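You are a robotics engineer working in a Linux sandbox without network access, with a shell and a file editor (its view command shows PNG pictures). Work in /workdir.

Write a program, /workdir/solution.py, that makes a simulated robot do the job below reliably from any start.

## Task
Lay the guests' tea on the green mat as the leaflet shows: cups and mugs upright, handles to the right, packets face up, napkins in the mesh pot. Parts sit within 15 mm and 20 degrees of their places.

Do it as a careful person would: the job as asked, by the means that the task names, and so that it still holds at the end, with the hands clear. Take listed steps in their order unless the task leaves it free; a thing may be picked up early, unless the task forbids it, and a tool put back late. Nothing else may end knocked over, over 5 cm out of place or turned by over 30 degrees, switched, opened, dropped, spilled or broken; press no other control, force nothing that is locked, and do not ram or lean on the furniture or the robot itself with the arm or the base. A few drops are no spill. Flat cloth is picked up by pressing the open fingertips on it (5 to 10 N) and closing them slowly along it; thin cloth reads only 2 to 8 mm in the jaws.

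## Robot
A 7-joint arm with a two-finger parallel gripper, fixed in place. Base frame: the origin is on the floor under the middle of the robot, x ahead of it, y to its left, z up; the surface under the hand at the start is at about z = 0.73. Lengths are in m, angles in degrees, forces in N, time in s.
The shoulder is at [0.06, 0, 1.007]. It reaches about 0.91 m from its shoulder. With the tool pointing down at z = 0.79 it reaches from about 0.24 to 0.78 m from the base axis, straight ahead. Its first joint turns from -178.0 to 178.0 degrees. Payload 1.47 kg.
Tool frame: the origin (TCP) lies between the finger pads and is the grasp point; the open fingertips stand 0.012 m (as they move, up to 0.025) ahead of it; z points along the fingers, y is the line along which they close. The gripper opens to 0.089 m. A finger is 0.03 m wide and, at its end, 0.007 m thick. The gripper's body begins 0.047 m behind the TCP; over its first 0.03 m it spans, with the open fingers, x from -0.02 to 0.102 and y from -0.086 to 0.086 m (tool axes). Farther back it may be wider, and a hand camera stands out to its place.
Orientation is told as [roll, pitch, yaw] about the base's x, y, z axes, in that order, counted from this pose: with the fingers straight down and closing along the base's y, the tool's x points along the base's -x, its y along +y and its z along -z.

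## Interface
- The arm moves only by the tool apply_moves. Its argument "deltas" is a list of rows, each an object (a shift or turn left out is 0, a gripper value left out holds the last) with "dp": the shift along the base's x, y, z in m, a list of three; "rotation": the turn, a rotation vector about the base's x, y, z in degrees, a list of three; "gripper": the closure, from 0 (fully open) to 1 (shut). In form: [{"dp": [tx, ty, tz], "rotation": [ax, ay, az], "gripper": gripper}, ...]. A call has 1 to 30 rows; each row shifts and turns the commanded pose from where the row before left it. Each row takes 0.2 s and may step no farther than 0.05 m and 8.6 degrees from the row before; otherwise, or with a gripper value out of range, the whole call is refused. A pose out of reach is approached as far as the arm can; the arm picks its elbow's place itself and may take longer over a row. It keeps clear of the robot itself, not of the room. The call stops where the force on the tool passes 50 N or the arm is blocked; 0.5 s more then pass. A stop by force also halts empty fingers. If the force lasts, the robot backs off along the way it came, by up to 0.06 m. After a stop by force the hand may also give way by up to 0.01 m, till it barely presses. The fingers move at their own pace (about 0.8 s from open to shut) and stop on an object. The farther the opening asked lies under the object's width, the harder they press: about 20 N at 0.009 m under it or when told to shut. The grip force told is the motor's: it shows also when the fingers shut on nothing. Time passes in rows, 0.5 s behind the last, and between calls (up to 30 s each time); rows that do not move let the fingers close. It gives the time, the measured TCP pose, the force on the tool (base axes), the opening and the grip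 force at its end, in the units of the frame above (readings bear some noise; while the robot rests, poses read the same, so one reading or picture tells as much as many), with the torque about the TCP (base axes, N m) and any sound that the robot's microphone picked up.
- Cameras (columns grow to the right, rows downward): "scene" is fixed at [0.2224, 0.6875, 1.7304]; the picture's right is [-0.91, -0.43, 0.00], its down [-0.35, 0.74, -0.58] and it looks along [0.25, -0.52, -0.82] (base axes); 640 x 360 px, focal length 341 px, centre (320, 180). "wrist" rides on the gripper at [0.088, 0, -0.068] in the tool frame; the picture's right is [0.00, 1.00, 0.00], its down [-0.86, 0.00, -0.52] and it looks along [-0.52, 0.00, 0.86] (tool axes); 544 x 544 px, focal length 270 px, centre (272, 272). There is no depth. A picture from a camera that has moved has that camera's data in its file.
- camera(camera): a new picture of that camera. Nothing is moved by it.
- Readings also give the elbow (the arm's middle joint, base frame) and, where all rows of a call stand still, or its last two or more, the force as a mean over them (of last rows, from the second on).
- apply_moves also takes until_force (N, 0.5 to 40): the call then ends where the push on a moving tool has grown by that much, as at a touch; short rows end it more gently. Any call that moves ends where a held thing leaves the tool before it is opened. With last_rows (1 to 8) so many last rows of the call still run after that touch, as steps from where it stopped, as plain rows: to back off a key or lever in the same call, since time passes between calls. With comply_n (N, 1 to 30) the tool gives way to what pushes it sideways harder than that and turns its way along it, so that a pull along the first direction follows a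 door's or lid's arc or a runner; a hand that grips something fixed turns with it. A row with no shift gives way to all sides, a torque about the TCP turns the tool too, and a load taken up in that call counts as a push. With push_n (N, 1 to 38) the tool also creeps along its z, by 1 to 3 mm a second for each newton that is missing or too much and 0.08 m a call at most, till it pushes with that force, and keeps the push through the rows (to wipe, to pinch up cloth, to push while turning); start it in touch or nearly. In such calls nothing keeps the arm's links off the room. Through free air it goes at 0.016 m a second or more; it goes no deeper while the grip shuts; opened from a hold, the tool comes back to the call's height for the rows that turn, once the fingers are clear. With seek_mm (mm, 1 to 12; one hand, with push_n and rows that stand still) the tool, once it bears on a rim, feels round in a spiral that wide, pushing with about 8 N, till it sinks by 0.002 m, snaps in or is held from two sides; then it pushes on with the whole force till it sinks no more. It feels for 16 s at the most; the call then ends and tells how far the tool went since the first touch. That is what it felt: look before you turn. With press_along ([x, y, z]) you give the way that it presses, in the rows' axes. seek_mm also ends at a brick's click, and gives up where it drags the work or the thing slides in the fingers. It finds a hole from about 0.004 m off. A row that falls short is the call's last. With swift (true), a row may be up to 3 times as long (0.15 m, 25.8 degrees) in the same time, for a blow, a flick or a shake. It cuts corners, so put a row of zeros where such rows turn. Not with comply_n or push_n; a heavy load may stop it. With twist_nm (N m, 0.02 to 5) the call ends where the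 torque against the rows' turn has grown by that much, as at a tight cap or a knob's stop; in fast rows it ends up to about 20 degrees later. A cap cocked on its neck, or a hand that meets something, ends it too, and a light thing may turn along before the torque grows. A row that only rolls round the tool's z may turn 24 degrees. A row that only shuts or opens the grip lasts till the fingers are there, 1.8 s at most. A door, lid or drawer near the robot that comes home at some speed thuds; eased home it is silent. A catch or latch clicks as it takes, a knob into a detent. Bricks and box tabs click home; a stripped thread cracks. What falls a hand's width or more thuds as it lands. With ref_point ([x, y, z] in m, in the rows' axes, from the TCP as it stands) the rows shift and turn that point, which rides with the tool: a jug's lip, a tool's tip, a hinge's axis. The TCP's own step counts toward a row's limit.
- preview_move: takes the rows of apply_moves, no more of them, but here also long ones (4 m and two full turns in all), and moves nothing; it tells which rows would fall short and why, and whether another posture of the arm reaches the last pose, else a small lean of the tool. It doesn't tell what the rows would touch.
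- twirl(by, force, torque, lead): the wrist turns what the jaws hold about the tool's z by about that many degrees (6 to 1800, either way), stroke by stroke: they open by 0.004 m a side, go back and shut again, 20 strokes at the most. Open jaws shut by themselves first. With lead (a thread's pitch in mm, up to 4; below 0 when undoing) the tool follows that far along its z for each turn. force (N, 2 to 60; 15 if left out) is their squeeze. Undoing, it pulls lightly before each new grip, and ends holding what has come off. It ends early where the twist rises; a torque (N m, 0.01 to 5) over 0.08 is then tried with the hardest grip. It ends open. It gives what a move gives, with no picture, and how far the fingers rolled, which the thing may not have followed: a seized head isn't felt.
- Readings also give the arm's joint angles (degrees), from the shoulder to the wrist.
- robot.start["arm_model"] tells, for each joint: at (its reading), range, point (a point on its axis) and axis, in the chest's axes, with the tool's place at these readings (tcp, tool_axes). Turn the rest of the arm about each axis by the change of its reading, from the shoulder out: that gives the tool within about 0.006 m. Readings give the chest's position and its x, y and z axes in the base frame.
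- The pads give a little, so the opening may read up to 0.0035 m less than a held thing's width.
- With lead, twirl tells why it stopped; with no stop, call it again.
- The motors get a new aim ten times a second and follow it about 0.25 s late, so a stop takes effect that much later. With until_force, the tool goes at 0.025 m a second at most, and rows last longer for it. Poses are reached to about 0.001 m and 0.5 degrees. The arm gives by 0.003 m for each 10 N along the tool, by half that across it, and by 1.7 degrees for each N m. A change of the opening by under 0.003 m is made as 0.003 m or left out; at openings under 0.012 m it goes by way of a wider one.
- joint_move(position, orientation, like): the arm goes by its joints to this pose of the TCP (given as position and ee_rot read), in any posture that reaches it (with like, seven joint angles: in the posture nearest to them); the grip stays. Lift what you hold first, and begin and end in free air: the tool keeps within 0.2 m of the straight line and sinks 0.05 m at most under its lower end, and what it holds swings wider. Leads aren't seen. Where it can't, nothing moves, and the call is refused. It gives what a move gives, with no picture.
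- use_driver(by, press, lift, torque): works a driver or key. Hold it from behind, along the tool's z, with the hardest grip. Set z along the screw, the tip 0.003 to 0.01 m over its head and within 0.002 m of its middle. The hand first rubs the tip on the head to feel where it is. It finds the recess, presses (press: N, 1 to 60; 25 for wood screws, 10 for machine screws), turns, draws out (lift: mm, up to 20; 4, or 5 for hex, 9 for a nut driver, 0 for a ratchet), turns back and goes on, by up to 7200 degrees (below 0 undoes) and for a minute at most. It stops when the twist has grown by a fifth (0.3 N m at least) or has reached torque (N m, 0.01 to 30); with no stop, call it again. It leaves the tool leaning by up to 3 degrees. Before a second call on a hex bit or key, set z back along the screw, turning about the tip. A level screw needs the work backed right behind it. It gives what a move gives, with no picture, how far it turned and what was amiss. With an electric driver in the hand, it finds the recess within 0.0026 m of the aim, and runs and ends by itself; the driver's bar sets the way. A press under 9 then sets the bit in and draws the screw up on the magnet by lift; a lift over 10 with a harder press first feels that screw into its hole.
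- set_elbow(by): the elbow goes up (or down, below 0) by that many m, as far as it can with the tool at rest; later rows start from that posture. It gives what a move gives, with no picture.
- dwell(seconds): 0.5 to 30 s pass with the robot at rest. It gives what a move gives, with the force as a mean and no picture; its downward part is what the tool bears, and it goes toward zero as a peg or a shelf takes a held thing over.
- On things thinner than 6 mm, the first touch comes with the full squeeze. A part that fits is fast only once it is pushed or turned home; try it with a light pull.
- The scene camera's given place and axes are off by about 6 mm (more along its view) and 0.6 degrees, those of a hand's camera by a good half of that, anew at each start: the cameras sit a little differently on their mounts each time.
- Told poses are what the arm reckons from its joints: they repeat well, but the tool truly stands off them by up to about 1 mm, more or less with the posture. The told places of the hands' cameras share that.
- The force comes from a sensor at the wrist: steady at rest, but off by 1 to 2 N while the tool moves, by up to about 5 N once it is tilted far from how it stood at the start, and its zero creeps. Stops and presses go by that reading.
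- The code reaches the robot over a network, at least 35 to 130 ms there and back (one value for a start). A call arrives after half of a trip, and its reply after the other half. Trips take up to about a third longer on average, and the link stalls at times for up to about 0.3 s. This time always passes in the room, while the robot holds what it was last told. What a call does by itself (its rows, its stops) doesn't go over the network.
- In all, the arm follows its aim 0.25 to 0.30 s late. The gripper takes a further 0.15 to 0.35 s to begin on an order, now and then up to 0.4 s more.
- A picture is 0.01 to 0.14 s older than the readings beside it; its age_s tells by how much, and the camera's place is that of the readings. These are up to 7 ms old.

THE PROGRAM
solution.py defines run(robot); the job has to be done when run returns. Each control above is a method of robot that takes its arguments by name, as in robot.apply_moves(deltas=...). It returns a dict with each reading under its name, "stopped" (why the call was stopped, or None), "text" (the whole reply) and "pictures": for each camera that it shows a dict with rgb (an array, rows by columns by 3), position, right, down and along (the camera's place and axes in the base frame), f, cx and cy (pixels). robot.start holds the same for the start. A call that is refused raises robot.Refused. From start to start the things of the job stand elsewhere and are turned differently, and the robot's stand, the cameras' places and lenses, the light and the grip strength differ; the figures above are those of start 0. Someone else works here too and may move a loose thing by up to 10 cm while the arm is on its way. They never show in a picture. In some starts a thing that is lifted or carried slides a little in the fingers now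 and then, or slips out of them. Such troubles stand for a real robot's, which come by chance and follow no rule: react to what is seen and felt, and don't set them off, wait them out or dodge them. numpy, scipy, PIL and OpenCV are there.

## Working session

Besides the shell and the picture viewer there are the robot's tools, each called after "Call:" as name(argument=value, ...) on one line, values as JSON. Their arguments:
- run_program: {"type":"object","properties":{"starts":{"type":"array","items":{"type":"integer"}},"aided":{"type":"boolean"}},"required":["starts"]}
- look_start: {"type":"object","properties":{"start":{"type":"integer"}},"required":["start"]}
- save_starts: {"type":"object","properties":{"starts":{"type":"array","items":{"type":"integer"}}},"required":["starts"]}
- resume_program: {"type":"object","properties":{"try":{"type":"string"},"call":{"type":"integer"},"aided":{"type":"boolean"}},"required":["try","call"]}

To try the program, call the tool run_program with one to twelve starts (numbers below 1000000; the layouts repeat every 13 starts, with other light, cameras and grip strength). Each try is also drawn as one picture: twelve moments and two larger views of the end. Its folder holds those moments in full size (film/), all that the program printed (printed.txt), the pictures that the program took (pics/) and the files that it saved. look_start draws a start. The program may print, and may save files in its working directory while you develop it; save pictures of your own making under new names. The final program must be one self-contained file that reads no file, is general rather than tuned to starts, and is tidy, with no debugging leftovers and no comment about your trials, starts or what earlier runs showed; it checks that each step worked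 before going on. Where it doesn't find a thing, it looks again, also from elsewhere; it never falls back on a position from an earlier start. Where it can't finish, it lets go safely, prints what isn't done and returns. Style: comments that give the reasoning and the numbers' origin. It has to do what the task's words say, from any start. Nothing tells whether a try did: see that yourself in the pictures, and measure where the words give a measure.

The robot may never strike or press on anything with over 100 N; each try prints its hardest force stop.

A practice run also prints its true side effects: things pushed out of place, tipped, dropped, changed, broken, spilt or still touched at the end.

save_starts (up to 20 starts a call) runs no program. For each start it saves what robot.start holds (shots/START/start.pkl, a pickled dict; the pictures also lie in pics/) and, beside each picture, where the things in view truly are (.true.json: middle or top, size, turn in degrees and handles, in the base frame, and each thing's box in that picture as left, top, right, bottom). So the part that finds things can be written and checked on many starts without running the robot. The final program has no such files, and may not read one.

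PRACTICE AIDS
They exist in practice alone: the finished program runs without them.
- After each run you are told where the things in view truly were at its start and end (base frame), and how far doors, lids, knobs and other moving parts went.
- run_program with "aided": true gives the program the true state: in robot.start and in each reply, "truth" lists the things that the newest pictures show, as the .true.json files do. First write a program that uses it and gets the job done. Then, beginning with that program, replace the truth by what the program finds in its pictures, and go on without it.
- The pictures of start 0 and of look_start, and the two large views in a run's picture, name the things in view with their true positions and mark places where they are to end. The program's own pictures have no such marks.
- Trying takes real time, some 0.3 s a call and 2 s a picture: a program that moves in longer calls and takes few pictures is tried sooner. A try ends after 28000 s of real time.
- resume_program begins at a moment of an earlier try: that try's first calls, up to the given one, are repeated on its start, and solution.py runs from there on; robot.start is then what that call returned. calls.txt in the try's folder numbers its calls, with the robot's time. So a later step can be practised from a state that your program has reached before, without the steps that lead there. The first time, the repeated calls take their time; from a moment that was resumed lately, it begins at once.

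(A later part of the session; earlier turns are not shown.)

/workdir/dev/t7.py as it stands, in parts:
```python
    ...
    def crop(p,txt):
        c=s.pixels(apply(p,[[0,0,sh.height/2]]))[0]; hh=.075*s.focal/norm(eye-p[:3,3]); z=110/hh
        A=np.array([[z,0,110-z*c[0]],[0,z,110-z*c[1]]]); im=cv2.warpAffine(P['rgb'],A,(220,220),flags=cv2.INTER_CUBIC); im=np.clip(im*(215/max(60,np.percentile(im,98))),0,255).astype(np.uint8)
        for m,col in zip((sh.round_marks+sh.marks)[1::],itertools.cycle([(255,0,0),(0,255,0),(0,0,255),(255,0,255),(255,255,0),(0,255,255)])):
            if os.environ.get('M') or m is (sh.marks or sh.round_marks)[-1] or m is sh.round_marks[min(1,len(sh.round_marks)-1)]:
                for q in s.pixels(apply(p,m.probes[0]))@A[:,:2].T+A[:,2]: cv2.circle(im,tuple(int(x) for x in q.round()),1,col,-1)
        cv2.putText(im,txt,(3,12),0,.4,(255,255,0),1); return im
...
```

Call:
run_program(starts=[129,130,131,132,133,134,135,136,137,138,139,140], aided=false)

```text
start 129: the program ran to its end; ended at 1310 s after 699 calls; force stops 0; side effects: none; picture: runs/038_start129/film.png
truly, at the start (base frame, m): banded saucer middle [0.321, -0.28, 0.74], turned 16.0 degrees; banded cup middle [0.321, 0.397, 0.762], turned -174.0 degrees; banded mug middle [0.428, 0.397, 0.77], turned -174.0 degrees; brass spoon middle [0.704, 0.266, 0.733], turned 161.0 degrees; banded saucer middle [0.309, -0.438, 0.74], turned 101.0 degrees; banded cup middle [0.321, 0.304, 0.762], turned 177.0 degrees; banded mug middle [0.429, 0.305, 0.77], turned 177.0 degrees; brass spoon middle [0.535, 0.129, 0.737], turned -173.0 degrees; orange snack packet middle [0.494, -0.365, 0.741], turned -90.0 degrees; purple snack packet middle [0.482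, -0.456, 0.741], turned 102.0 degrees; blue snack packet middle [0.49, -0.257, 0.741], turned -102.0 degrees; small mesh pot middle [0.563, 0.267, 0.774], turned -179.0 degrees; napkin bundle middle [0.624, -0.354, 0.739], turned 9.0 degrees; green tea mat middle [0.427, -0.015, 0.732], turned -90.0 degrees; tea setting leaflet middle [0.743, -0.027, 0.863], turned -96.0 degrees
truly, at the end (base frame, m): banded saucer middle [0.351, 0.125, 0.744], turned -15.0 degrees; banded cup middle [0.35, 0.116, 0.766], turned -96.0 degrees; banded mug middle [0.512, 0.138, 0.77], turned -87.0 degrees; brass spoon middle [0.35, 0.053, 0.737], turned 0.0 degrees; banded saucer middle [0.35, -0.122, 0.744], turned 102.0 degrees; banded cup middle [0.352, -0.133, 0.766], turned -87.0 degrees; banded mug middle [0.513, -0.178, 0.77], turned -85.0 degrees; brass spoon middle [0.35, -0.193, 0.737], turned 0.0 degrees; orange snack packet middle [0.509, 0.06, 0.745], turned -90.0 degrees; purple snack packet middle [0.511, -0.015, 0.745], turned -91.0 degrees; blue snack packet middle [0.509, -0.09, 0.745], turned -90.0 degrees; small mesh pot middle [0.383, -0.013, 0.778], turned 177.0 degrees; napkin bundle middle [0.382, -0.014, 0.796], turned 90.0 degrees; green tea mat middle [0.427, -0.015, 0.732], turned -90.0 degrees; tea setting leaflet middle [0.743, -0.027, 0.863], turned -96.0 degrees; cup tray middle [0.379, 0.351, 0.738], turned -90.0 degrees
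truly, parts that move: yellow mailer right inner wall turns from 90 (shut) to 0 (open) degrees: 0 at the start, 0 to 0 on the way, 0 at the end; yellow mailer right front ear turns from 90 (shut) to 0 (open) degrees: -0 at the start, -0 to -0 on the way, -0 at the end

start 130: the program ran to its end; ended at 1323 s after 690 calls; force stops 0; side effects: none; picture: runs/038_start130/film.png
truly, at the start (base frame, m): banded saucer middle [0.387, -0.179, 0.74], turned -131.0 degrees; banded cup middle [0.37, 0.491, 0.762], turned -168.0 degrees; banded mug middle [0.476, 0.503, 0.77], turned -168.0 degrees; brass spoon middle [0.465, 0.272, 0.737], turned 135.0 degrees; banded saucer middle [0.386, -0.351, 0.74], turned -64.0 degrees; banded cup middle [0.38, 0.399, 0.762], turned -177.0 degrees; banded mug middle [0.487, 0.411, 0.77], turned -177.0 degrees; brass spoon middle [0.66, 0.597, 0.733], turned 6.0 degrees; orange snack packet middle [0.544, -0.282, 0.741], turned -96.0 degrees; purple snack packet middle [0.594, -0.363, 0.741], turned 91.0 degrees; blue snack packet middle [0.558, -0.186, 0.741], turned -82.0 degrees; small mesh pot middle [0.747, 0.397, 0.774], turned 27.0 degrees; napkin bundle middle [0.753, -0.231, 0.739], turned 0.0 degrees; cup tray middle [0.433, 0.452, 0.738], turned -84.0 degrees; green tea mat middle [0.477, 0.085, 0.732], turned -90.0 degrees; spoon rest middle [0.611, 0.479, 0.735], turned -90.0 degrees
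truly, at the end (base frame, m): banded saucer middle [0.402, 0.224, 0.744], turned -43.0 degrees; banded cup middle [0.4, 0.212, 0.766], turned -97.0 degrees; banded mug middle [0.561, 0.237, 0.77], turned -90.0 degrees; brass spoon middle [0.399, -0.094, 0.737], turned 1.0 degrees; banded saucer middle [0.402, -0.021, 0.744], turned -33.0 degrees; banded cup middle [0.402, -0.034, 0.766], turned -91.0 degrees; banded mug middle [0.561, -0.082, 0.77], turned -94.0 degrees; brass spoon middle [0.4, 0.153, 0.737], turned 0.0 degrees; orange snack packet middle [0.56, 0.159, 0.745], turned -89.0 degrees; purple snack packet middle [0.558, 0.085, 0.745], turned -91.0 degrees; blue snack packet middle [0.559, 0.009, 0.745], turned -90.0 degrees; small mesh pot middle [0.431, 0.085, 0.778], turned 53.0 degrees; napkin bundle middle [0.43, 0.084, 0.796], turned -90.0 degrees; green tea mat middle [0.477, 0.085, 0.732], turned -90.0 degrees; tea setting leaflet middle [0.77, 0.083, 0.863], turned -95.0 degrees; cup tray middle [0.433, 0.452, 0.738], turned -84.0 degrees
truly, parts that move: yellow mailer right inner wall turns from 90 (shut) to 0 (open) degrees: 0 at the start, 0 to 0 on the way, 0 at the end

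start 131: the program ran to its end; ended at 1374 s after 724 calls; force stops 0; side effects: none; picture: runs/038_start131/film.png
truly, at the start (base frame, m): banded saucer middle [0.327, -0.25, 0.74], turned 180.0 degrees; banded cup middle [0.308, 0.443, 0.762], turned -172.0 degrees; banded mug middle [0.415, 0.446, 0.77], turned -172.0 degrees; brass spoon middle [0.784, 0.28, 0.733], turned 166.0 degrees; banded saucer middle [0.32, -0.4, 0.74], turned 152.0 degrees; banded cup middle [0.311, 0.351, 0.762], turned 179.0 degrees; banded mug middle [0.418, 0.354, 0.77], turned 179.0 degrees; brass spoon middle [0.39, 0.183, 0.737], turned 85.0 degrees; orange snack packet middle [0.492, -0.308, 0.741], turned -88.0 degrees; purple snack packet middle [0.491, -0.41, 0.741], turned -90.0 degrees; blue snack packet middle [0.504, -0.223, 0.741], turned -89.0 degrees; small mesh pot middle [0.579, 0.309, 0.774], turned 166.0 degrees; napkin bundle middle [0.628, -0.34, 0.739], turned -13.0 degrees
truly, at the end (base frame, m): banded saucer middle [0.351, 0.176, 0.744], turned 150.0 degrees; banded cup middle [0.351, 0.164, 0.766], turned -91.0 degrees; banded mug middle [0.511, 0.189, 0.77], turned -94.0 degrees; brass spoon middle [0.348, 0.103, 0.737], turned 0.0 degrees; banded saucer middle [0.352, -0.073, 0.744], turned -178.0 degrees; banded cup middle [0.353, -0.084, 0.766], turned -92.0 degrees; banded mug middle [0.515, -0.129, 0.77], turned -85.0 degrees; brass spoon middle [0.35, -0.144, 0.737], turned 0.0 degrees; orange snack packet middle [0.509, 0.11, 0.745], turned -90.0 degrees; purple snack packet middle [0.51, 0.036, 0.745], turned -90.0 degrees; blue snack packet middle [0.51, -0.04, 0.745], turned -90.0 degrees; small mesh pot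 middle [0.382, 0.035, 0.778], turned 168.0 degrees; napkin bundle middle [0.384, 0.035, 0.796], turned -90.0 degrees; green tea mat middle [0.427, 0.035, 0.732], turned -90.0 degrees; tea setting leaflet middle [0.736, 0.016, 0.863], turned -98.0 degrees; cup tray middle [0.368, 0.399, 0.738], turned -88.0 degrees
truly, parts that move: yellow mailer right inner wall turns from 90 (shut) to 0 (open) degrees: 0 at the start, 0 to 0 on the way, 0 at the end; yellow mailer right front ear turns from 90 (shut) to 0 (open) degrees: -0 at the start, -0 to -0 on the way, -0 at the end

start 132: the program ran to its end; ended at 1321 s after 697 calls; force stops 0; side effects: none; picture: runs/038_start132/film.png
truly, at the start (base frame, m): banded saucer middle [0.324, -0.21, 0.74], turned 168.0 degrees; banded cup middle [0.316, 0.457, 0.762], turned -174.0 degrees; banded mug middle [0.423, 0.457, 0.77], turned -174.0 degrees; brass spoon middle [0.528, 0.197, 0.737], turned 160.0 degrees; banded saucer middle [0.326, -0.366, 0.74], turned 60.0 degrees; banded cup middle [0.316, 0.365, 0.762], turned 177.0 degrees; banded mug middle [0.423, 0.365, 0.77], turned 177.0 degrees; brass spoon middle [0.729, 0.415, 0.736], turned -177.0 degrees; orange snack packet middle [0.477, -0.267, 0.741], turned -90.0 degrees; purple snack packet middle [0.502, -0.355, 0.741], turned -100.0 degrees; blue snack packet middle [0.504, -0.175, 0.741], turned -87.0 degrees; small mesh pot middle [0.559, 0.371, 0.774], turned 173.0 degrees; napkin bundle middle [0.694, -0.246, 0.739], turned 32.0 degrees; cup tray middle [0.374, 0.411, 0.738], turned -90.0 degrees; green tea mat middle [0.427, 0.085, 0.732], turned -90.0 degrees; tea setting leaflet middle [0.716, 0.125, 0.863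], turned -91.0 degrees
truly, at the end (base frame, m): banded saucer middle [0.351, 0.224, 0.744], turned 138.0 degrees; banded cup middle [0.351, 0.212, 0.766], turned -90.0 degrees; banded mug middle [0.511, 0.239, 0.77], turned -89.0 degrees; brass spoon middle [0.345, -0.094, 0.737], turned 0.0 degrees; banded saucer middle [0.352, -0.02, 0.744], turned 105.0 degrees; banded cup middle [0.351, -0.032, 0.766], turned -89.0 degrees; banded mug middle [0.512, -0.081, 0.77], turned -92.0 degrees; brass spoon middle [0.348, 0.153, 0.737], turned 1.0 degrees; orange snack packet middle [0.51, 0.16, 0.745], turned -89.0 degrees; purple snack packet middle [0.51, 0.085, 0.745], turned -90.0 degrees; blue snack packet middle [0.51, 0.009, 0.745], turned -90.0 degrees; small mesh pot middle [0.383, 0.084, 0.778], turned 173.0 degrees; napkin bundle middle [0.382, 0.084, 0.796], turned 90.0 degrees; green tea mat middle [0.427, 0.085, 0.732], turned -90.0 degrees; tea setting leaflet middle [0.716, 0.125, 0.863], turned -91.0 degrees; cup tray middle [0.374, 0.411, 0.738], turned -90.0 degrees
truly, parts that move: yellow mailer right inner wall turns from 90 (shut) to 0 (open) degrees: 0 at the start, 0 to 0 on the way, 0 at the end

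start 133: the program ran to its end; ended at 1273 s after 670 calls; force stops 0; side effects: none; picture: runs/038_start133/film.png
truly, at the start (base frame, m): banded saucer middle [0.345, -0.268, 0.74], turned -121.0 degrees; banded cup middle [0.32, 0.4, 0.762], turned -169.0 degrees; banded mug middle [0.426, 0.409, 0.77], turned -169.0 degrees; brass spoon middle [0.666, 0.346, 0.733], turned -115.0 degrees; banded saucer middle [0.314, -0.433, 0.74], turned 41.0 degrees; banded cup middle [0.327, 0.308, 0.762], turned -178.0 degrees; banded mug middle [0.434, 0.317, 0.77], turned -178.0 degrees; brass spoon middle [0.499, 0.116, 0.737], turned -126.0 degrees; orange snack packet middle [0.506, -0.366, 0.741], turned -88.0 degrees; purple snack packet middle [0.483, -0.451, 0.741], turned -84.0 degrees; blue snack packet middle [0.499, -0.289, 0.741], turned -89.0 degrees; small mesh pot middle [0.573, 0.278, 0.774], turned -176.0 degrees; napkin bundle middle [0.662, -0.337, 0.739], turned -26.0 degrees; green tea mat middle [0.427, -0.015, 0.732], turned -90.0 degrees; cup tray middle [0.381, 0.359, 0.738], turned -85.0 degrees; tea setting leaflet middle [0.702, 0.003, 0.863], turned -90.0 degrees
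truly, at the end (base frame, m): banded saucer middle [0.351, 0.124, 0.744], turned -151.0 degrees; banded cup middle [0.351, 0.113, 0.766], turned -87.0 degrees; banded mug middle [0.513, 0.136, 0.77], turned -83.0 degrees; brass spoon middle [0.347, 0.052, 0.737], turned 0.0 degrees; banded saucer middle [0.352, -0.121, 0.744], turned 41.0 degrees; banded cup middle [0.351, -0.133, 0.766], turned -95.0 degrees; banded mug middle [0.512, -0.181, 0.77], turned -88.0 degrees; brass spoon middle [0.35, -0.193, 0.737], turned 0.0 degrees; orange snack packet middle [0.51, 0.06, 0.745], turned -90.0 degrees; purple snack packet middle [0.51, -0.015, 0.745], turned -90.0 degrees; blue snack packet middle [0.51, -0.09, 0.745], turned -90.0 degrees; small mesh pot middle [0.383, -0.015, 0.778], turned -178.0 degrees; napkin bundle middle [0.381, -0.016, 0.796], turned -90.0 degrees; green tea mat middle [0.427, -0.015, 0.732], turned -90.0 degrees; tea setting leaflet middle [0.702, 0.003, 0.863], turned -90.0 degrees
truly, parts that move: yellow mailer right inner wall turns from 90 (shut) to 0 (open) degrees: 0 at the start, 0 to 0 on the way, 0 at the end

start 134: the program ran to its end; ended at 1484 s after 771 calls; force stops 0; side effects: none; picture: runs/038_start134/film.png
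truly, at the start (base frame, m): banded saucer middle [0.34, -0.147, 0.74], turned 180.0 degrees; banded cup middle [0.317, 0.515, 0.762], turned -172.0 degrees; banded mug middle [0.424, 0.518, 0.77], turned -172.0 degrees; brass spoon middle [0.475, 0.236, 0.737], turned -160.0 degrees; banded saucer middle [0.346, -0.291, 0.74], turned -128.0 degrees; banded cup middle [0.32, 0.423, 0.762], turned 179.0 degrees; banded mug middle [0.427, 0.426, 0.77], turned 179.0 degrees; brass spoon middle [0.397, 0.307, 0.737], turned 178.0 degrees; orange snack packet middle [0.507, -0.209, 0.741], turned -92.0 degrees; purple snack packet middle [0.522, -0.315, 0.741], turned -90.0 degrees; blue snack packet middle [0.504, -0.123, 0.741], turned -89.0 degrees; small mesh pot middle [0.766, 0.422, 0.774], turned 92.0 degrees; napkin bundle middle [0.722, -0.177, 0.739], turned 27.0 degrees; green tea mat middle [0.427, 0.135, 0.732], turned -90.0 degrees; tea setting leaflet middle [0.719, 0.125, 0.863], turned -93.0 degrees
truly, at the end (base frame, m): banded saucer middle [0.351, 0.274, 0.744], turned 149.0 degrees; banded cup middle [0.351, 0.264, 0.766], turned -88.0 degrees; banded mug middle [0.512, 0.287, 0.77], turned -93.0 degrees; brass spoon middle [0.351, -0.043, 0.737], turned 0.0 degrees; banded saucer middle [0.351, 0.029, 0.744], turned -128.0 degrees; banded cup middle [0.351, 0.018, 0.766], turned -88.0 degrees; banded mug middle [0.511, -0.03, 0.77], turned -92.0 degrees; brass spoon middle [0.349, 0.204, 0.737], turned 1.0 degrees; orange snack packet middle [0.509, 0.209, 0.745], turned -90.0 degrees; purple snack packet middle [0.51, 0.135, 0.745], turned -90.0 degrees; blue snack packet middle [0.509, 0.06, 0.745], turned -90.0 degrees; small mesh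 pot middle [0.382, 0.133, 0.778], turned 32.0 degrees; napkin bundle middle [0.379, 0.132, 0.796], turned -90.0 degrees; green tea mat middle [0.427, 0.135, 0.732], turned -90.0 degrees; tea setting leaflet middle [0.719, 0.125, 0.863], turned -93.0 degrees; cup tray middle [0.377, 0.471, 0.738], turned -88.0 degrees

start 135: the program ran to its end; ended at 1339 s after 687 calls; force stops 0; side effects: none; picture: runs/038_start135/film.png
truly, at the start (base frame, m): banded saucer middle [0.328, -0.231, 0.74], turned -111.0 degrees; banded cup middle [0.326, 0.446, 0.762], turned 178.0 degrees; banded mug middle [0.432, 0.43, 0.77], turned 178.0 degrees; brass spoon middle [0.76, 0.398, 0.733], turned -108.0 degrees; banded saucer middle [0.31, -0.386, 0.74], turned -180.0 degrees; banded cup middle [0.313, 0.354, 0.762], turned 169.0 degrees; banded mug middle [0.419, 0.339, 0.77], turned 169.0 degrees; brass spoon middle [0.554, 0.223, 0.737], turned -150.0 degrees; orange snack packet middle [0.485, -0.306, 0.741], turned -86.0 degrees; purple snack packet middle [0.49, -0.407, 0.741], turned -96.0 degrees; blue snack packet middle [0.504, -0.223, 0.741], turned -89.0 degrees; small mesh pot middle [0.573, 0.319, 0.774], turned -178.0 degrees; napkin bundle middle [0.679, -0.321, 0.739], turned -24.0 degrees; green tea mat middle [0.427, 0.035, 0.732], turned -90.0 degrees; tea setting leaflet middle [0.737, 0.013, 0.863], turned -96.0 degrees
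truly, at the end (base frame, m): banded saucer middle [0.352, 0.175, 0.744], turned -141.0 degrees; banded cup middle [0.353, 0.163, 0.766], turned -84.0 degrees; banded mug middle [0.512, 0.187, 0.77], turned -91.0 degrees; brass spoon middle [0.347, 0.104, 0.737], turned 0.0 degrees; banded saucer middle [0.351, -0.07, 0.744], turned 179.0 degrees; banded cup middle [0.351, -0.082, 0.766], turned -87.0 degrees; banded mug middle [0.511, -0.13, 0.77], turned -89.0 degrees; brass spoon middle [0.35, -0.143, 0.737], turned 0.0 degrees; orange snack packet middle [0.51, 0.109, 0.745], turned -90.0 degrees; purple snack packet middle [0.51, 0.035, 0.745], turned -90.0 degrees; blue snack packet middle [0.509, -0.04, 0.745], turned -90.0 degrees; small mesh pot middle [0.382, 0.036, 0.778], turned -178.0 degrees; napkin bundle middle [0.38, 0.035, 0.796], turned -90.0 degrees; green tea mat middle [0.427, 0.035, 0.732], turned -90.0 degrees; tea setting leaflet middle [0.737, 0.013, 0.863], turned -96.0 degrees; cup tray middle [0.377, 0.392, 0.738], turned -98.0 degrees
truly, parts that move: yellow mailer right inner wall turns from 90 (shut) to 0 (open) degrees: 0 at the start, 0 to 0 on the way, 0 at the end; yellow mailer right front ear turns from 90 (shut) to 0 (open) degrees: -0 at the start, -0 to -0 on the way, -0 at the end

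start 136: the program ran to its end; ended at 1463 s after 752 calls; force stops 0; side effects: none; picture: runs/038_start136/film.png
truly, at the start (base frame, m): banded saucer middle [0.438, -0.217, 0.74], turned -180.0 degrees; banded cup middle [0.404, 0.462, 0.762], turned -174.0 degrees; banded mug middle [0.511, 0.462, 0.77], turned -174.0 degrees; brass spoon middle [0.448, 0.567, 0.733], turned -173.0 degrees; banded saucer middle [0.445, -0.36, 0.74], turned 101.0 degrees; banded cup middle [0.404, 0.369, 0.762], turned 177.0 degrees; banded mug middle [0.512, 0.37, 0.77], turned 177.0 degrees; brass spoon middle [0.862, 0.335, 0.733], turned -124.0 degrees; orange snack packet middle [0.61, -0.261, 0.741], turned -80.0 degrees; purple snack packet middle [0.589, -0.362, 0.741], turned -85.0 degrees; blue snack packet middle [0.599, -0.173, 0.741], turned -89.0 degrees; small mesh pot middle [0.69, 0.375, 0.774], turned -171.0 degrees; napkin bundle middle [0.767, -0.249, 0.739], turned 11.0 degrees; green tea mat middle [0.527, 0.085, 0.732], turned -90.0 degrees
truly, at the end (base frame, m): banded saucer middle [0.452, 0.224, 0.744], turned -120.0 degrees; banded cup middle [0.451, 0.214, 0.766], turned -90.0 degrees; banded mug middle [0.611, 0.237, 0.77], turned -92.0 degrees; brass spoon middle [0.45, 0.152, 0.737], turned 0.0 degrees; banded saucer middle [0.452, -0.02, 0.744], turned 131.0 degrees; banded cup middle [0.453, -0.032, 0.766], turned -88.0 degrees; banded mug middle [0.613, -0.081, 0.77], turned -89.0 degrees; brass spoon middle [0.451, -0.094, 0.737], turned 0.0 degrees; orange snack packet middle [0.609, 0.16, 0.745], turned -90.0 degrees; purple snack packet middle [0.609, 0.085, 0.745], turned -90.0 degrees; blue snack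 packet middle [0.609, 0.01, 0.745], turned -91.0 degrees; small mesh pot middle [0.482, 0.084, 0.778], turned -171.0 degrees; napkin bundle middle [0.483, 0.083, 0.796], turned -90.0 degrees; green tea mat middle [0.527, 0.085, 0.732], turned -90.0 degrees; tea setting leaflet middle [0.807, 0.044, 0.863], turned -89.0 degrees; cup tray middle [0.462, 0.416, 0.738], turned -89.0 degrees
truly, parts that move: yellow mailer right inner wall turns from 90 (shut) to 0 (open) degrees: 0 at the start, 0 to 0 on the way, 0 at the end

start 137: the program ran to its end; ended at 1348 s after 689 calls; force stops 0; side effects: none; picture: runs/038_start137/film.png
truly, at the start (base frame, m): banded saucer middle [0.348, -0.269, 0.74], turned 65.0 degrees; banded cup middle [0.328, 0.454, 0.762], turned -174.0 degrees; banded mug middle [0.435, 0.454, 0.77], turned -174.0 degrees; brass spoon middle [0.551, 0.362, 0.744], turned -83.0 degrees; banded saucer middle [0.384, -0.421, 0.74], turned 73.0 degrees; banded cup middle [0.328, 0.362, 0.762], turned 177.0 degrees; banded mug middle [0.435, 0.362, 0.77], turned 177.0 degrees; brass spoon middle [0.597, 0.518, 0.733], turned -39.0 degrees; orange snack packet middle [0.492, -0.308, 0.741], turned -88.0 degrees; purple snack packet middle [0.611, -0.413, 0.741], turned -90.0 degrees; blue snack packet middle [0.51, -0.223, 0.741], turned -88.0 degrees; small mesh pot middle [0.716, 0.319, 0.774], turned -17.0 degrees; napkin bundle middle [0.723, -0.279, 0.739], turned -28.0 degrees; green tea mat middle [0.427, 0.035, 0.732], turned -90.0 degrees; tea setting leaflet middle [0.727, 0.026, 0.863], turned -92.0 degrees; spoon rest middle [0.572, 0.363, 0.735], turned -83.0 degrees
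truly, at the end (base frame, m): banded saucer middle [0.351, 0.176, 0.744], turned 110.0 degrees; banded cup middle [0.351, 0.165, 0.766], turned -85.0 degrees; banded mug middle [0.511, 0.188, 0.77], turned -89.0 degrees; brass spoon middle [0.348, -0.143, 0.737], turned 0.0 degrees; banded saucer middle [0.352, -0.069, 0.744], turned 103.0 degrees; banded cup middle [0.351, -0.08, 0.766], turned -88.0 degrees; banded mug middle [0.512, -0.129, 0.77], turned -88.0 degrees; brass spoon middle [0.349, 0.103, 0.737], turned 0.0 degrees; orange snack packet middle [0.51, 0.11, 0.745], turned -90.0 degrees; purple snack packet middle [0.51, 0.035, 0.745], turned -90.0 degrees; blue snack packet middle [0.51, -0.04, 0.745], turned -90.0 degrees; small mesh pot middle [0.381, 0.034, 0.778], turned -47.0 degrees; napkin bundle middle [0.378, 0.034, 0.796], turned 90.0 degrees; green tea mat middle [0.427, 0.035, 0.732], turned -90.0 degrees; tea setting leaflet middle [0.727, 0.026, 0.863], turned -92.0 degrees
truly, parts that move: yellow mailer right inner wall turns from 90 (shut) to 0 (open) degrees: 0 at the start, 0 to 0 on the way, 0 at the end

start 138: the program ran to its end; ended at 1285 s after 664 calls; force stops 0; side effects: none; picture: runs/038_start138/film.png
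truly, at the start (base frame, m): banded saucer middle [0.359, -0.165, 0.74], turned 178.0 degrees; banded cup middle [0.377, 0.474, 0.762], turned 180.0 degrees; banded mug middle [0.484, 0.463, 0.77], turned 180.0 degrees; brass spoon middle [0.618, 0.397, 0.744], turned -83.0 degrees; banded saucer middle [0.379, -0.323, 0.74], turned -63.0 degrees; banded cup middle [0.367, 0.383, 0.762], turned 171.0 degrees; banded mug middle [0.474, 0.372, 0.77], turned 171.0 degrees; brass spoon middle [0.68, 0.456, 0.733], turned -82.0 degrees; orange snack packet middle [0.539, -0.261, 0.741], turned -92.0 degrees; purple snack packet middle [0.574, -0.362, 0.741], turned -86.0 degrees; blue snack packet middle [0.541, -0.183, 0.741], turned -89.0 degrees; small mesh pot middle [0.749, 0.396, 0.774], turned 77.0 degrees; napkin bundle middle [0.707, -0.237, 0.739], turned -24.0 degrees; green tea mat middle [0.477, 0.085, 0.732], turned -90.0 degrees; cup tray middle [0.43, 0.423, 0.738], turned -96.0 degrees; tea setting leaflet middle [0.781, 0.062, 0.863], turned -94.0 degrees
truly, at the end (base frame, m): banded saucer middle [0.402, 0.224, 0.744], turned 133.0 degrees; banded cup middle [0.401, 0.212, 0.766], turned -92.0 degrees; banded mug middle [0.561, 0.237, 0.77], turned -89.0 degrees; brass spoon middle [0.4, 0.153, 0.737], turned 0.0 degrees; banded saucer middle [0.403, -0.02, 0.744], turned -60.0 degrees; banded cup middle [0.402, -0.031, 0.766], turned -90.0 degrees; banded mug middle [0.56, -0.081, 0.77], turned -90.0 degrees; brass spoon middle [0.399, -0.094, 0.737], turned 0.0 degrees; orange snack packet middle [0.56, 0.161, 0.745], turned -91.0 degrees; purple snack packet middle [0.559, 0.084, 0.745], turned -93.0 degrees; blue snack packet middle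 [0.56, 0.009, 0.745], turned -90.0 degrees; small mesh pot middle [0.431, 0.085, 0.778], turned 96.0 degrees; napkin bundle middle [0.43, 0.085, 0.796], turned -90.0 degrees; green tea mat middle [0.477, 0.085, 0.732], turned -90.0 degrees; tea setting leaflet middle [0.781, 0.062, 0.863], turned -94.0 degrees; cup tray middle [0.43, 0.423, 0.738], turned -96.0 degrees
truly, parts that move: yellow mailer right inner wall turns from 90 (shut) to 0 (open) degrees: 0 at the start, 0 to 0 on the way, 0 at the end

start 139: the program ran to its end; ended at 1257 s after 671 calls; force stops 0; side effects: none; picture: runs/038_start139/film.png
truly, at the start (base frame, m): banded saucer middle [0.488, 0.082, 0.74], turned 143.0 degrees; banded cup middle [-0.034, 0.57, 0.762], turned -135.0 degrees; banded mug middle [0.049, 0.637, 0.77], turned -135.0 degrees; brass spoon middle [0.316, 0.773, 0.733], turned -65.0 degrees; banded saucer middle [0.595, -0.027, 0.74], turned -139.0 degrees; banded cup middle [0.023, 0.498, 0.762], turned -144.0 degrees; banded mug middle [0.107, 0.565, 0.77], turned -144.0 degrees; brass spoon middle [0.218, 0.441, 0.737], turned 38.0 degrees; orange snack packet middle [0.654, 0.142, 0.741], turned -41.0 degrees; purple snack packet middle [0.726, 0.077, 0.741], turned -44.0 degrees; blue snack packet middle [0.58, 0.181, 0.741], turned -43.0 degrees; small mesh pot middle [0.255, 0.614, 0.774], turned -139.0 degrees; napkin bundle middle [0.754, 0.225, 0.739], turned 43.0 degrees; green tea mat middle [0.348, 0.327, 0.732], turned -45.0 degrees
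truly, at the end (base frame, m): banded saucer middle [0.196, 0.372, 0.744], turned -157.0 degrees; banded cup middle [0.202, 0.364, 0.766], turned -48.0 degrees; banded mug middle [0.298, 0.496, 0.77], turned -43.0 degrees; brass spoon middle [0.246, 0.32, 0.737], turned 45.0 degrees; banded saucer middle [0.369, 0.199, 0.744], turned -124.0 degrees; banded cup middle [0.378, 0.191, 0.766], turned -42.0 degrees; banded mug middle [0.525, 0.271, 0.77], turned -47.0 degrees; brass spoon middle [0.42, 0.147, 0.737], turned 45.0 degrees; orange snack packet middle [0.352, 0.438, 0.745], turned -45.0 degrees; purple snack packet middle [0.405, 0.386, 0.745], turned -44.0 degrees; blue snack packet middle [0.459, 0.333, 0.745], turned -45.0 degrees; small mesh pot middle [0.316, 0.295, 0.778], turned -138.0 degrees; napkin bundle middle [0.315, 0.293, 0.796], turned 136.0 degrees; green tea mat middle [0.348, 0.327, 0.732], turned -45.0 degrees; tea setting leaflet middle [0.552, 0.527, 0.863], turned -42.0 degrees
truly, parts that move: yellow mailer right inner wall turns from 90 (shut) to 0 (open) degrees: 0 at the start, 0 to 0 on the way, 0 at the end

start 140: the program ran to its end; ended at 1329 s after 678 calls; force stops 0; side effects: none; picture: runs/038_start140/film.png
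truly, at the start (base frame, m): banded saucer middle [0.313, -0.208, 0.74], turned -81.0 degrees; banded cup middle [0.313, 0.44, 0.762], turned -171.0 degrees; banded mug middle [0.42, 0.445, 0.77], turned -171.0 degrees; brass spoon middle [0.512, 0.162, 0.737], turned -109.0 degrees; banded saucer middle [0.341, -0.377, 0.74], turned 56.0 degrees; banded cup middle [0.317, 0.348, 0.762], turned 180.0 degrees; banded mug middle [0.424, 0.353, 0.77], turned 180.0 degrees; brass spoon middle [0.658, 0.506, 0.733], turned -21.0 degrees; orange snack packet middle [0.495, -0.311, 0.741], turned -91.0 degrees; purple snack packet middle [0.548, -0.413, 0.741], turned -89.0 degrees; blue snack packet middle [0.482, -0.23, 0.741], turned -84.0 degrees; small mesh pot middle [0.556, 0.31, 0.774], turned -178.0 degrees; napkin bundle middle [0.597, -0.267, 0.739], turned 1.0 degrees; green tea mat middle [0.427, 0.035, 0.732], turned -90.0 degrees; tea setting leaflet middle [0.729, 0.039, 0.863], turned -93.0 degrees
truly, at the end (base frame, m): banded saucer middle [0.352, 0.175, 0.744], turned -51.0 degrees; banded cup middle [0.351, 0.163, 0.766], turned -89.0 degrees; banded mug middle [0.511, 0.189, 0.77], turned -89.0 degrees; brass spoon middle [0.35, -0.143, 0.737], turned 1.0 degrees; banded saucer middle [0.353, -0.071, 0.744], turned 56.0 degrees; banded cup middle [0.353, -0.083, 0.766], turned -88.0 degrees; banded mug middle [0.512, -0.128, 0.77], turned -89.0 degrees; brass spoon middle [0.35, 0.103, 0.737], turned 0.0 degrees; orange snack packet middle [0.51, 0.11, 0.745], turned -90.0 degrees; purple snack packet middle [0.51, 0.035, 0.745], turned -90.0 degrees; blue snack packet middle [0.51, -0.04, 0.745], turned -90.0 degrees; small mesh pot middle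 [0.382, 0.035, 0.778], turned -179.0 degrees; napkin bundle middle [0.381, 0.034, 0.796], turned -90.0 degrees; green tea mat middle [0.427, 0.035, 0.732], turned -90.0 degrees; tea setting leaflet middle [0.729, 0.039, 0.863], turned -93.0 degrees; cup tray middle [0.373, 0.397, 0.738], turned -87.0 degrees
truly, parts that move: yellow mailer right inner wall turns from 90 (shut) to 0 (open) degrees: 0 at the start, 0 to 0 on the way, 0 at the end; yellow mailer right front ear turns from 90 (shut) to 0 (open) degrees: -0 at the start, -0 to -0 on the way, -0 at the end; yellow mailer right lid wing turns from 90 (shut) to 0 (open) degrees: 0 at the start, 0 to 0 on the way, 0 at the end
```

```bash
cd /workdir && for d in runs/038_*; do echo "$d: $(cat $d/printed.txt | head -3)"; done; ls runs/038_start129 runs/038_start129/film; cat > /tmp/ends.py <<'E'
import sys,glob,os
from PIL import Image
runs=sorted(glob.glob('runs/%s_*'%sys.argv[1]))
ims=[]
for r in runs:
    f=sorted(glob.glob(r+'/pics/*wrist*.png'))
    ims.append(Image.open(f[-1]).convert('RGB').crop((40,60,504,420)))
w,h=ims[0].size
o=Image.new('RGB',(4*w,3*h))
for i,m in enumerate(ims): o.paste(m,((i%4)*w,(i//4)*h))
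o.save('view/ends.png')
E
python3 /tmp/ends.py 038
```

```text
runs/038_start129: 
runs/038_start130: 
runs/038_start131: 
runs/038_start132: 
runs/038_start133: 
runs/038_start134: 
runs/038_start135: 
runs/038_start136: 
runs/038_start137: 
runs/038_start138: 
runs/038_start139: 
runs/038_start140: 
runs/038_start129:
calls.txt
film
film.png
pics
printed.txt
solution.py

runs/038_start129/film:
00_0s.png
01_38s.png
02_109s.png
03_154s.png
04_217s.png
05_306s.png
06_471s.png
07_647s.png
08_800s.png
09_934s.png
10_1153s.png
11_1310s.png
```

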